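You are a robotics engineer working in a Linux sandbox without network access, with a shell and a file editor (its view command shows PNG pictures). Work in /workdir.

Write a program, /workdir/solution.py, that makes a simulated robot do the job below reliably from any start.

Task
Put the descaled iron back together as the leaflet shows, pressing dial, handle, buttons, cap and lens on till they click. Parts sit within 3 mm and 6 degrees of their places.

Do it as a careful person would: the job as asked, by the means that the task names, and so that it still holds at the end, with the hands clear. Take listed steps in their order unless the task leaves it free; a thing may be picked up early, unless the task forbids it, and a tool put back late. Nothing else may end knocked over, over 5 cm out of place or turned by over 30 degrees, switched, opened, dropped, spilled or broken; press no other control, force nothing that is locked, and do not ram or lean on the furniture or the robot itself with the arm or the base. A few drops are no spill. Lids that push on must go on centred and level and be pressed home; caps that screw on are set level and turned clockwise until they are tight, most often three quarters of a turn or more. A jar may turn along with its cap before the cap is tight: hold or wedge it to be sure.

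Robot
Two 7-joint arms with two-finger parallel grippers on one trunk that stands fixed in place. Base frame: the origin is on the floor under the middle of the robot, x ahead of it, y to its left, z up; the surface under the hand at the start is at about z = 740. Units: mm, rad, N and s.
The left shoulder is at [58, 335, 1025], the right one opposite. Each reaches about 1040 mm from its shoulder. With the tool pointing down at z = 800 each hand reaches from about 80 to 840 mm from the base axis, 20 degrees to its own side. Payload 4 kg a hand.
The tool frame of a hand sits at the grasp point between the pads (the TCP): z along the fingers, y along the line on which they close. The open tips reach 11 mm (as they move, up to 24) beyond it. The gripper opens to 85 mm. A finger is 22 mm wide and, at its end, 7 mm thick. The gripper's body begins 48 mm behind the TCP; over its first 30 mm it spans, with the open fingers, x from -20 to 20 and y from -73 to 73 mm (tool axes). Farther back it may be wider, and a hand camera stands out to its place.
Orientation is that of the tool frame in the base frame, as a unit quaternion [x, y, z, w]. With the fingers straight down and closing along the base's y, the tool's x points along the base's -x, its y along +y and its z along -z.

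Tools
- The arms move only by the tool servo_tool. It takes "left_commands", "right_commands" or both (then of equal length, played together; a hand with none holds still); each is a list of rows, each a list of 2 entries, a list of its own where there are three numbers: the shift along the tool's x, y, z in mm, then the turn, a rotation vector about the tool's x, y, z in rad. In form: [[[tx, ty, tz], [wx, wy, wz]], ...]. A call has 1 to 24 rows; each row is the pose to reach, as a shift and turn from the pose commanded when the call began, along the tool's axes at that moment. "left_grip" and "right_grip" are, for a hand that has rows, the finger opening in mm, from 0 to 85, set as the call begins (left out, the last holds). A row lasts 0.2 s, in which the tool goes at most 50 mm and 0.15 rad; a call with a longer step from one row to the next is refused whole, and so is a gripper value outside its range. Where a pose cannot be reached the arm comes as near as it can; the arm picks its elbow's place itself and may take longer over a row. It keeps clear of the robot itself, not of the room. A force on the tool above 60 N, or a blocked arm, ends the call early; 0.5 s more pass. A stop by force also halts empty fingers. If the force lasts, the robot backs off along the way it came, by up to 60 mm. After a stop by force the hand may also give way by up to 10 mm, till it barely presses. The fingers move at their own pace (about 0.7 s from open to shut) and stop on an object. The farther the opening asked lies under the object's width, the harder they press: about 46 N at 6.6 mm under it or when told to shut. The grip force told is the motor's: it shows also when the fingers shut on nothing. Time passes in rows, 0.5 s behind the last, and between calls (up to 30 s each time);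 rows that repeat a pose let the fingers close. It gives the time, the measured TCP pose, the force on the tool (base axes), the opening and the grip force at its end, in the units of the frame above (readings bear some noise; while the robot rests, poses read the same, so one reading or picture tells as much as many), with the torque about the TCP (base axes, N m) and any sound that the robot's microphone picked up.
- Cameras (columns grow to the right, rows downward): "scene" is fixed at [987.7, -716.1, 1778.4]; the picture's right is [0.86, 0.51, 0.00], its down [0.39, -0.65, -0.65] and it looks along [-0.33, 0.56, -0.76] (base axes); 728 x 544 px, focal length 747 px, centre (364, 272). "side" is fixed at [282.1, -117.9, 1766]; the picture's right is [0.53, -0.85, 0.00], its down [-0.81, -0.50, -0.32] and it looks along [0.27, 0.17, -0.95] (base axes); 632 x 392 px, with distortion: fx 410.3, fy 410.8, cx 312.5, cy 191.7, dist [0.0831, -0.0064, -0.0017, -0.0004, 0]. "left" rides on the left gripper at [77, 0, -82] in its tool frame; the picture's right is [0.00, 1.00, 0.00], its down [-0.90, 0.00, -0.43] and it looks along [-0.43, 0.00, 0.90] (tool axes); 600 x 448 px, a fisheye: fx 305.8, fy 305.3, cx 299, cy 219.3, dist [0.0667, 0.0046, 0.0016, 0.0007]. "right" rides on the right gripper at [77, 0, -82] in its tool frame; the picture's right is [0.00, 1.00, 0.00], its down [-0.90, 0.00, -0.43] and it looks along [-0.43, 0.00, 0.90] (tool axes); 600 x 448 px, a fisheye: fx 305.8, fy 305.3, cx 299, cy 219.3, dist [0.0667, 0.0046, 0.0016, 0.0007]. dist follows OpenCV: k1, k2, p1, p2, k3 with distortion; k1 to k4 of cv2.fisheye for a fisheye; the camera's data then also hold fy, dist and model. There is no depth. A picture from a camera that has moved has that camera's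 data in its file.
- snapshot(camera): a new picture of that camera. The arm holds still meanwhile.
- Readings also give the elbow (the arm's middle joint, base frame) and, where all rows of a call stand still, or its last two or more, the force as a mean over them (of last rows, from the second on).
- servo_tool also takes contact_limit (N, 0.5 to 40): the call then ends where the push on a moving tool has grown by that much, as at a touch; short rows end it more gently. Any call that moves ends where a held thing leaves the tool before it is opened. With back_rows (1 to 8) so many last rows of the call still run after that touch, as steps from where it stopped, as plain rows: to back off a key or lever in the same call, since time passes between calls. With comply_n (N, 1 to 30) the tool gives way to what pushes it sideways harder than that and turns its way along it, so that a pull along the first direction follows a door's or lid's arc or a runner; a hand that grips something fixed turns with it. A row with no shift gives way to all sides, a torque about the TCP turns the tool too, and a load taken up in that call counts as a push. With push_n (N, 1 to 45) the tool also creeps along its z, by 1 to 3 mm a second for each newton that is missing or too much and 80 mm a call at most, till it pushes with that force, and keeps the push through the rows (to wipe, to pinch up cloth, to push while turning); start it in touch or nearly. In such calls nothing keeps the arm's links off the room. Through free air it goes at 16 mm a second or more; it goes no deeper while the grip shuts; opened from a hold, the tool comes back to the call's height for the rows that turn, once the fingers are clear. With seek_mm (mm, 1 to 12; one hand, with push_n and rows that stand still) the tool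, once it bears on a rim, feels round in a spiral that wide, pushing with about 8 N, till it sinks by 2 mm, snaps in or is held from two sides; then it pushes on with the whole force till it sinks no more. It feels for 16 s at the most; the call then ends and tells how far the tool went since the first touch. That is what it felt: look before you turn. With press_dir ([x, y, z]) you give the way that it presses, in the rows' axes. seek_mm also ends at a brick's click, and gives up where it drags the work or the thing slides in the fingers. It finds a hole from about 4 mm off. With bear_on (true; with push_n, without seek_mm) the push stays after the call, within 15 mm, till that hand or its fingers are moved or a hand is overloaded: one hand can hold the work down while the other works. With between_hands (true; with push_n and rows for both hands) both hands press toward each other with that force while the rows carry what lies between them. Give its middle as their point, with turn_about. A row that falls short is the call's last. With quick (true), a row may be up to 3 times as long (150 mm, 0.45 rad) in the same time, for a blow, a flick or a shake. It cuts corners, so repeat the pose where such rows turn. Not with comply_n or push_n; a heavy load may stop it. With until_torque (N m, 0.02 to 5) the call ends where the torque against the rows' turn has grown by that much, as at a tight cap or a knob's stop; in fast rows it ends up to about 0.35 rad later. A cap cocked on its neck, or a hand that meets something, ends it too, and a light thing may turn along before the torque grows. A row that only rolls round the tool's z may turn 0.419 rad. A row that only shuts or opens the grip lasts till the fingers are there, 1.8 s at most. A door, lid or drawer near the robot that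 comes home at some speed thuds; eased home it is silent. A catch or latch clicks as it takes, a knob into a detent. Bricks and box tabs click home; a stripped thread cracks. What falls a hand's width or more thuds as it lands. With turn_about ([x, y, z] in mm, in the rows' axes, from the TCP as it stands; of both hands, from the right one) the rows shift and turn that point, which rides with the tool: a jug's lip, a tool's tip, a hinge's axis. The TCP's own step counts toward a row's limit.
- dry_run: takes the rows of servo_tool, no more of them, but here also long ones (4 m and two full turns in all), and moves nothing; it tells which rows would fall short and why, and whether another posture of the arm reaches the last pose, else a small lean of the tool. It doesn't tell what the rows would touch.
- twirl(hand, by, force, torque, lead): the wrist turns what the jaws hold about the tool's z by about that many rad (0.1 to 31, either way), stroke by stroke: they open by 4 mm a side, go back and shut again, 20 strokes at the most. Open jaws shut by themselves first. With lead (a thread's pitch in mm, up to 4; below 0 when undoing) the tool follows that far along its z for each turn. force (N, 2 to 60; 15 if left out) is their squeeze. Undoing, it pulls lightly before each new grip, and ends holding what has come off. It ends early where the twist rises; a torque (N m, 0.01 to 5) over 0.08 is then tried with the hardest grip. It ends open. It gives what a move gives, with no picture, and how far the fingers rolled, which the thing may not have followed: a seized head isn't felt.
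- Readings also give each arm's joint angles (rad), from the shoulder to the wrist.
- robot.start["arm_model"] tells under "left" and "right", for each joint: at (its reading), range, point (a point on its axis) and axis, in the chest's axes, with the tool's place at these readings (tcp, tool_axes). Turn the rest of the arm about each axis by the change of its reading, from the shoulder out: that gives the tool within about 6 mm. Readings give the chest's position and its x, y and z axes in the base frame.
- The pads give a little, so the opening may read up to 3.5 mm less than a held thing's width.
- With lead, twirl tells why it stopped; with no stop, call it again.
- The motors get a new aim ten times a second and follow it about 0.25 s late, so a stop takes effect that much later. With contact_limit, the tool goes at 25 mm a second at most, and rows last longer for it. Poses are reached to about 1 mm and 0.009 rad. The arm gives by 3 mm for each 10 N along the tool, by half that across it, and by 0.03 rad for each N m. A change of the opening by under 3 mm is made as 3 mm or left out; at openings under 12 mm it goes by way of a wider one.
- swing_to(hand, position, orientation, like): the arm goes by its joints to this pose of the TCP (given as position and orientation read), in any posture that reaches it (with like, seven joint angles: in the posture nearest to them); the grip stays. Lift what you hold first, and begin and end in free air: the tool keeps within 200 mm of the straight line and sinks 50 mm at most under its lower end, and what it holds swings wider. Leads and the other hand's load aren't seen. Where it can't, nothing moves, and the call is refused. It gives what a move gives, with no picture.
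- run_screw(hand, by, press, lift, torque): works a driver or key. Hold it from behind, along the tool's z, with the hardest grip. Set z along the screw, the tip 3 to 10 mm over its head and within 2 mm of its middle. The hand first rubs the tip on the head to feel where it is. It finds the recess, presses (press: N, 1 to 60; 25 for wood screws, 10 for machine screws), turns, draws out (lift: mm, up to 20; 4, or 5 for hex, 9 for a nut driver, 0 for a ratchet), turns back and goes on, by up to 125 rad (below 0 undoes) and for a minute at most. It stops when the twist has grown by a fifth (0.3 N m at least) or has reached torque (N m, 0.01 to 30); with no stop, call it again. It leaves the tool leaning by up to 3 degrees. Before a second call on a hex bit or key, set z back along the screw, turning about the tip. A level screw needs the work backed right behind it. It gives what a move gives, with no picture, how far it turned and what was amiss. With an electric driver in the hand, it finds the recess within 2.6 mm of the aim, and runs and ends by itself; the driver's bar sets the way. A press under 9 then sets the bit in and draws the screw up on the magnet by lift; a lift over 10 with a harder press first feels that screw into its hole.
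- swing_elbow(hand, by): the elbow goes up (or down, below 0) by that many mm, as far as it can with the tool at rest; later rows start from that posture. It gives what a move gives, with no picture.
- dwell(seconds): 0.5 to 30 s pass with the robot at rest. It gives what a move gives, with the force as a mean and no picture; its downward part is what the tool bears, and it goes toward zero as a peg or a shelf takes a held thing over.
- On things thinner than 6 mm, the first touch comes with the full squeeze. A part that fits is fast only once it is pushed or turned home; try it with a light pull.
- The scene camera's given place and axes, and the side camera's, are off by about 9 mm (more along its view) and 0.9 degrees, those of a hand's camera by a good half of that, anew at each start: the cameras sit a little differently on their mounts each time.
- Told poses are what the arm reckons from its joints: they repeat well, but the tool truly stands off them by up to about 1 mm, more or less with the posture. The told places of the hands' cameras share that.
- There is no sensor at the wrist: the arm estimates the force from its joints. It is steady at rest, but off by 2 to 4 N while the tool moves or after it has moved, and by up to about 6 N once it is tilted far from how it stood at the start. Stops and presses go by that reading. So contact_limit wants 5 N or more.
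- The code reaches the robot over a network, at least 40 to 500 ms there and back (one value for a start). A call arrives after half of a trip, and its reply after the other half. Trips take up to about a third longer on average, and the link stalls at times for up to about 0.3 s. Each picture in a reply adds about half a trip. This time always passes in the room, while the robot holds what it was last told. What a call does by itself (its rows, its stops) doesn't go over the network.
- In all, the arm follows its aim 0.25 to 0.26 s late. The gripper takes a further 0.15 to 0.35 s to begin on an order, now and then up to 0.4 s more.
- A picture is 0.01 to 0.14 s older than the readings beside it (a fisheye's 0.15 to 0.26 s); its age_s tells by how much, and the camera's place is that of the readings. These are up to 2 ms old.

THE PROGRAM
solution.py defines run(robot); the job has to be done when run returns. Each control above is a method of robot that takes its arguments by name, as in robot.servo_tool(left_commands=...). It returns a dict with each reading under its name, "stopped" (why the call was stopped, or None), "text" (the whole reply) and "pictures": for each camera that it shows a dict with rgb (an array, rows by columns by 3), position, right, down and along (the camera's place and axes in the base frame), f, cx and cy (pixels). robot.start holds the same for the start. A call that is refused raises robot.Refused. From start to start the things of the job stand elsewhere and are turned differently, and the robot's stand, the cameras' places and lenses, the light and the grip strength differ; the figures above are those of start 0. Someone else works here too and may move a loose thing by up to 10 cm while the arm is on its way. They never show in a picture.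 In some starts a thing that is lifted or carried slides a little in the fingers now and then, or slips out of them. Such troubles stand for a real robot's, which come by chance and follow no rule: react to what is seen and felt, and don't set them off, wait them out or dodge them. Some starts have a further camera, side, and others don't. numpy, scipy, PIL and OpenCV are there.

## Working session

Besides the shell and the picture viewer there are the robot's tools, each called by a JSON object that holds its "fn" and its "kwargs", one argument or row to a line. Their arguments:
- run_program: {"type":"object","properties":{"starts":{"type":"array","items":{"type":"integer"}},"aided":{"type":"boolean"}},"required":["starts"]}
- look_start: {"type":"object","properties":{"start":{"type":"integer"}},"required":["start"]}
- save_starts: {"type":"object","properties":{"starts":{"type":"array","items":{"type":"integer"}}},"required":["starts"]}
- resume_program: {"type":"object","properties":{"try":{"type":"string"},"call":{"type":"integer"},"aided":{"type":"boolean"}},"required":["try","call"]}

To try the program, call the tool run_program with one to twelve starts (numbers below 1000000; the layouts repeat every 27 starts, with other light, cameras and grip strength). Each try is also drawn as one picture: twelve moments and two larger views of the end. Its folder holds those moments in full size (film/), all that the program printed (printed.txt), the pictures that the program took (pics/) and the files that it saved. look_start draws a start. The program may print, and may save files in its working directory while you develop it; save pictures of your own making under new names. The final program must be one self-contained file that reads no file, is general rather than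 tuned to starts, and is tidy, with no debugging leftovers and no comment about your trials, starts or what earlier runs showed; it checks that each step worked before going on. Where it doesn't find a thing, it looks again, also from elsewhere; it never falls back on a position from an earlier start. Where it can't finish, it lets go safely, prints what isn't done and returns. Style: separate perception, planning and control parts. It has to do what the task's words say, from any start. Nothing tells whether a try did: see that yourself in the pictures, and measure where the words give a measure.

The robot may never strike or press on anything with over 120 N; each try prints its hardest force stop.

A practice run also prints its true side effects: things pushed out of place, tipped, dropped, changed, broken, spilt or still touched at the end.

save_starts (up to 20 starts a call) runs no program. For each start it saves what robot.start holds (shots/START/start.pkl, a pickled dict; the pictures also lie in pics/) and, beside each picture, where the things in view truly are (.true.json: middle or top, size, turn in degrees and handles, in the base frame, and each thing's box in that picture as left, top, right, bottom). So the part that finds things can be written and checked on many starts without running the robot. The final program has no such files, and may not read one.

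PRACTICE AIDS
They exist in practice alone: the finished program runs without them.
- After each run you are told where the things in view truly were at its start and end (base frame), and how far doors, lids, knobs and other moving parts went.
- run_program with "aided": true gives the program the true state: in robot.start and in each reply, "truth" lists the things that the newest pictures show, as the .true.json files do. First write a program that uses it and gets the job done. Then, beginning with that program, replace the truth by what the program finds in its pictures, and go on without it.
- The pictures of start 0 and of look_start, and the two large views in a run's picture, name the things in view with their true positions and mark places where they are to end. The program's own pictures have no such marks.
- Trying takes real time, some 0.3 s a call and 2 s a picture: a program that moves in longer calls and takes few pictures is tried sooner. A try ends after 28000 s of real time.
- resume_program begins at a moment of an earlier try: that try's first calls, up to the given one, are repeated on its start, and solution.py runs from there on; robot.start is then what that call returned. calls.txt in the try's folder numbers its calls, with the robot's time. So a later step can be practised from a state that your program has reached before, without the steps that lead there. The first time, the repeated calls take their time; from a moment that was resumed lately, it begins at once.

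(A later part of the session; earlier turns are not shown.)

View /workdir/runs/037_start1003/film.png

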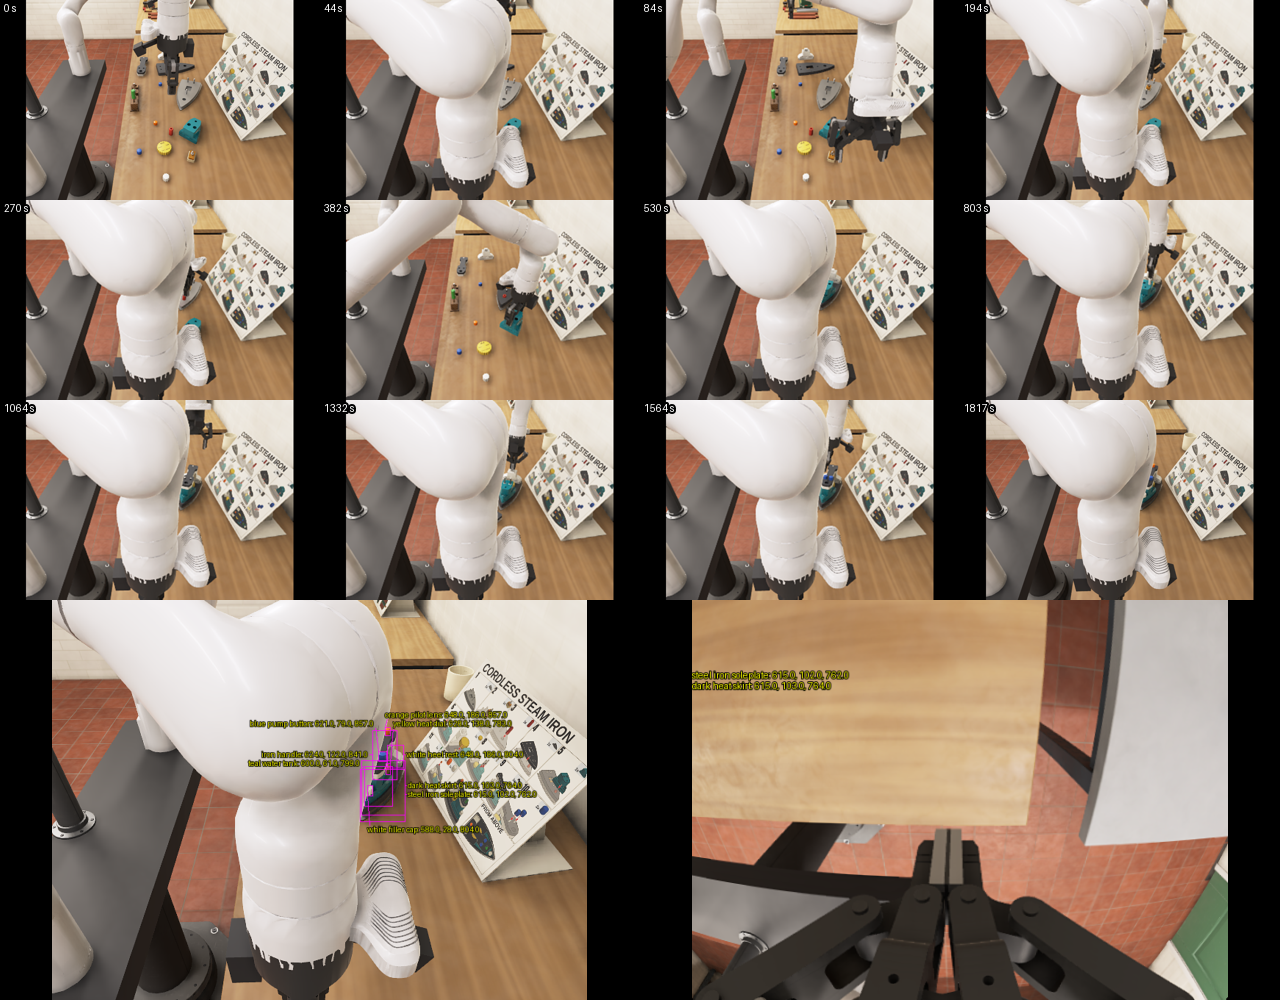

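View /workdir/runs/037_start2015/film.png

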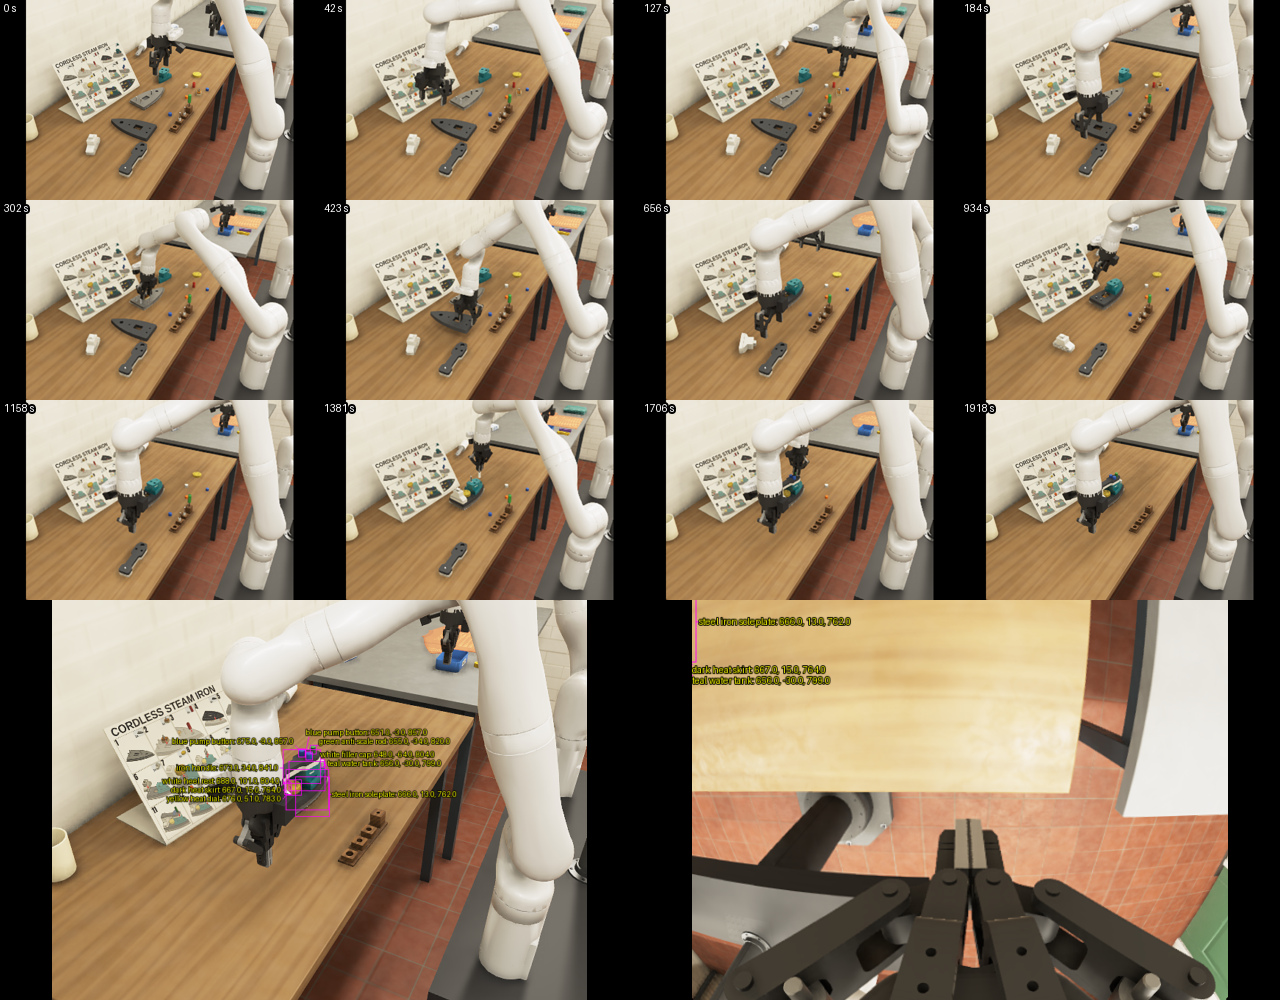

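View /workdir/runs/037_start3008/film.png

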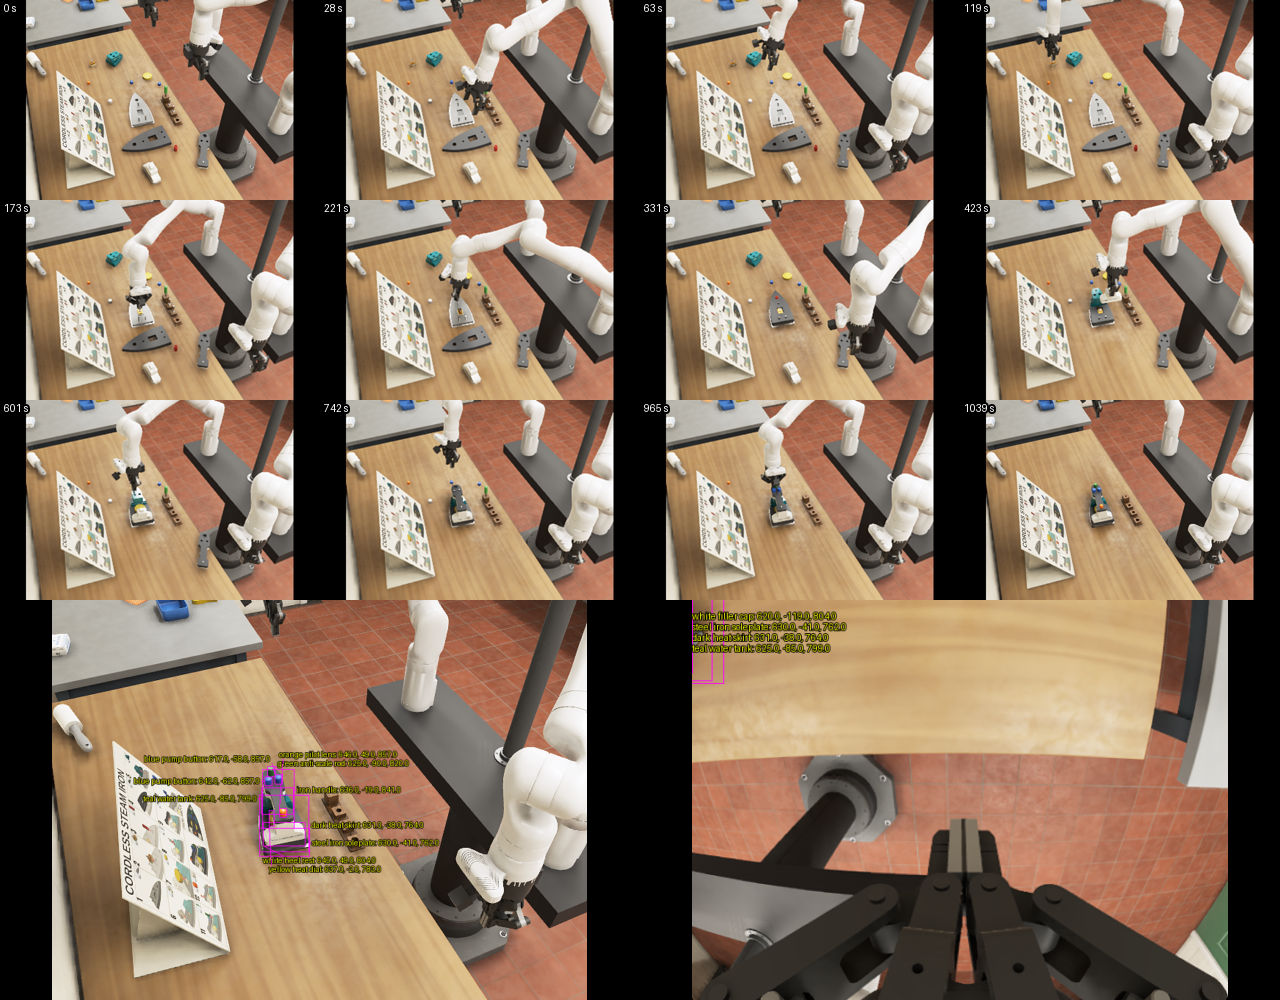

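View /workdir/runs/037_start4001/film.png

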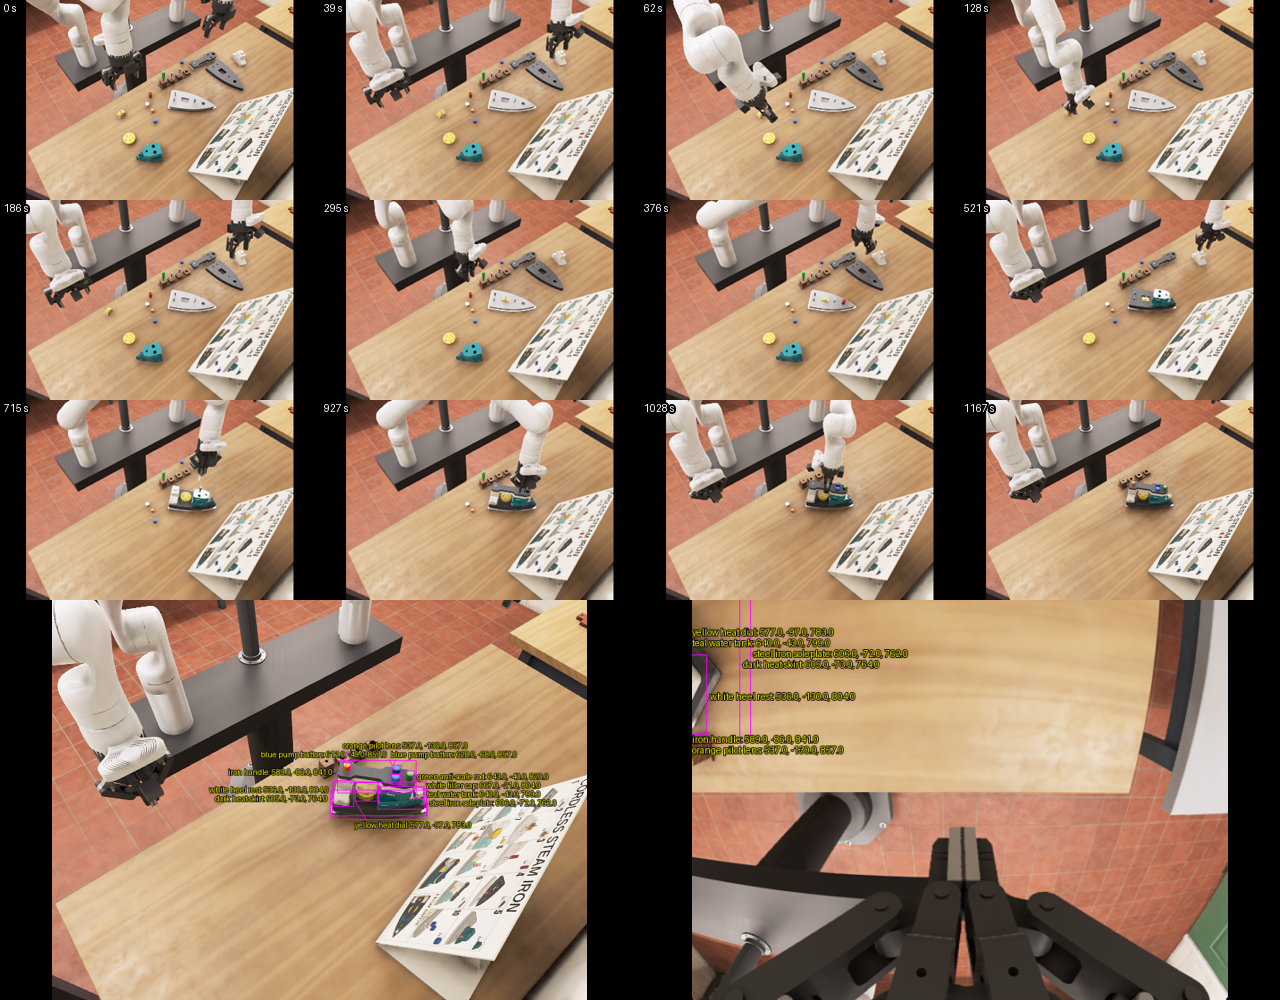

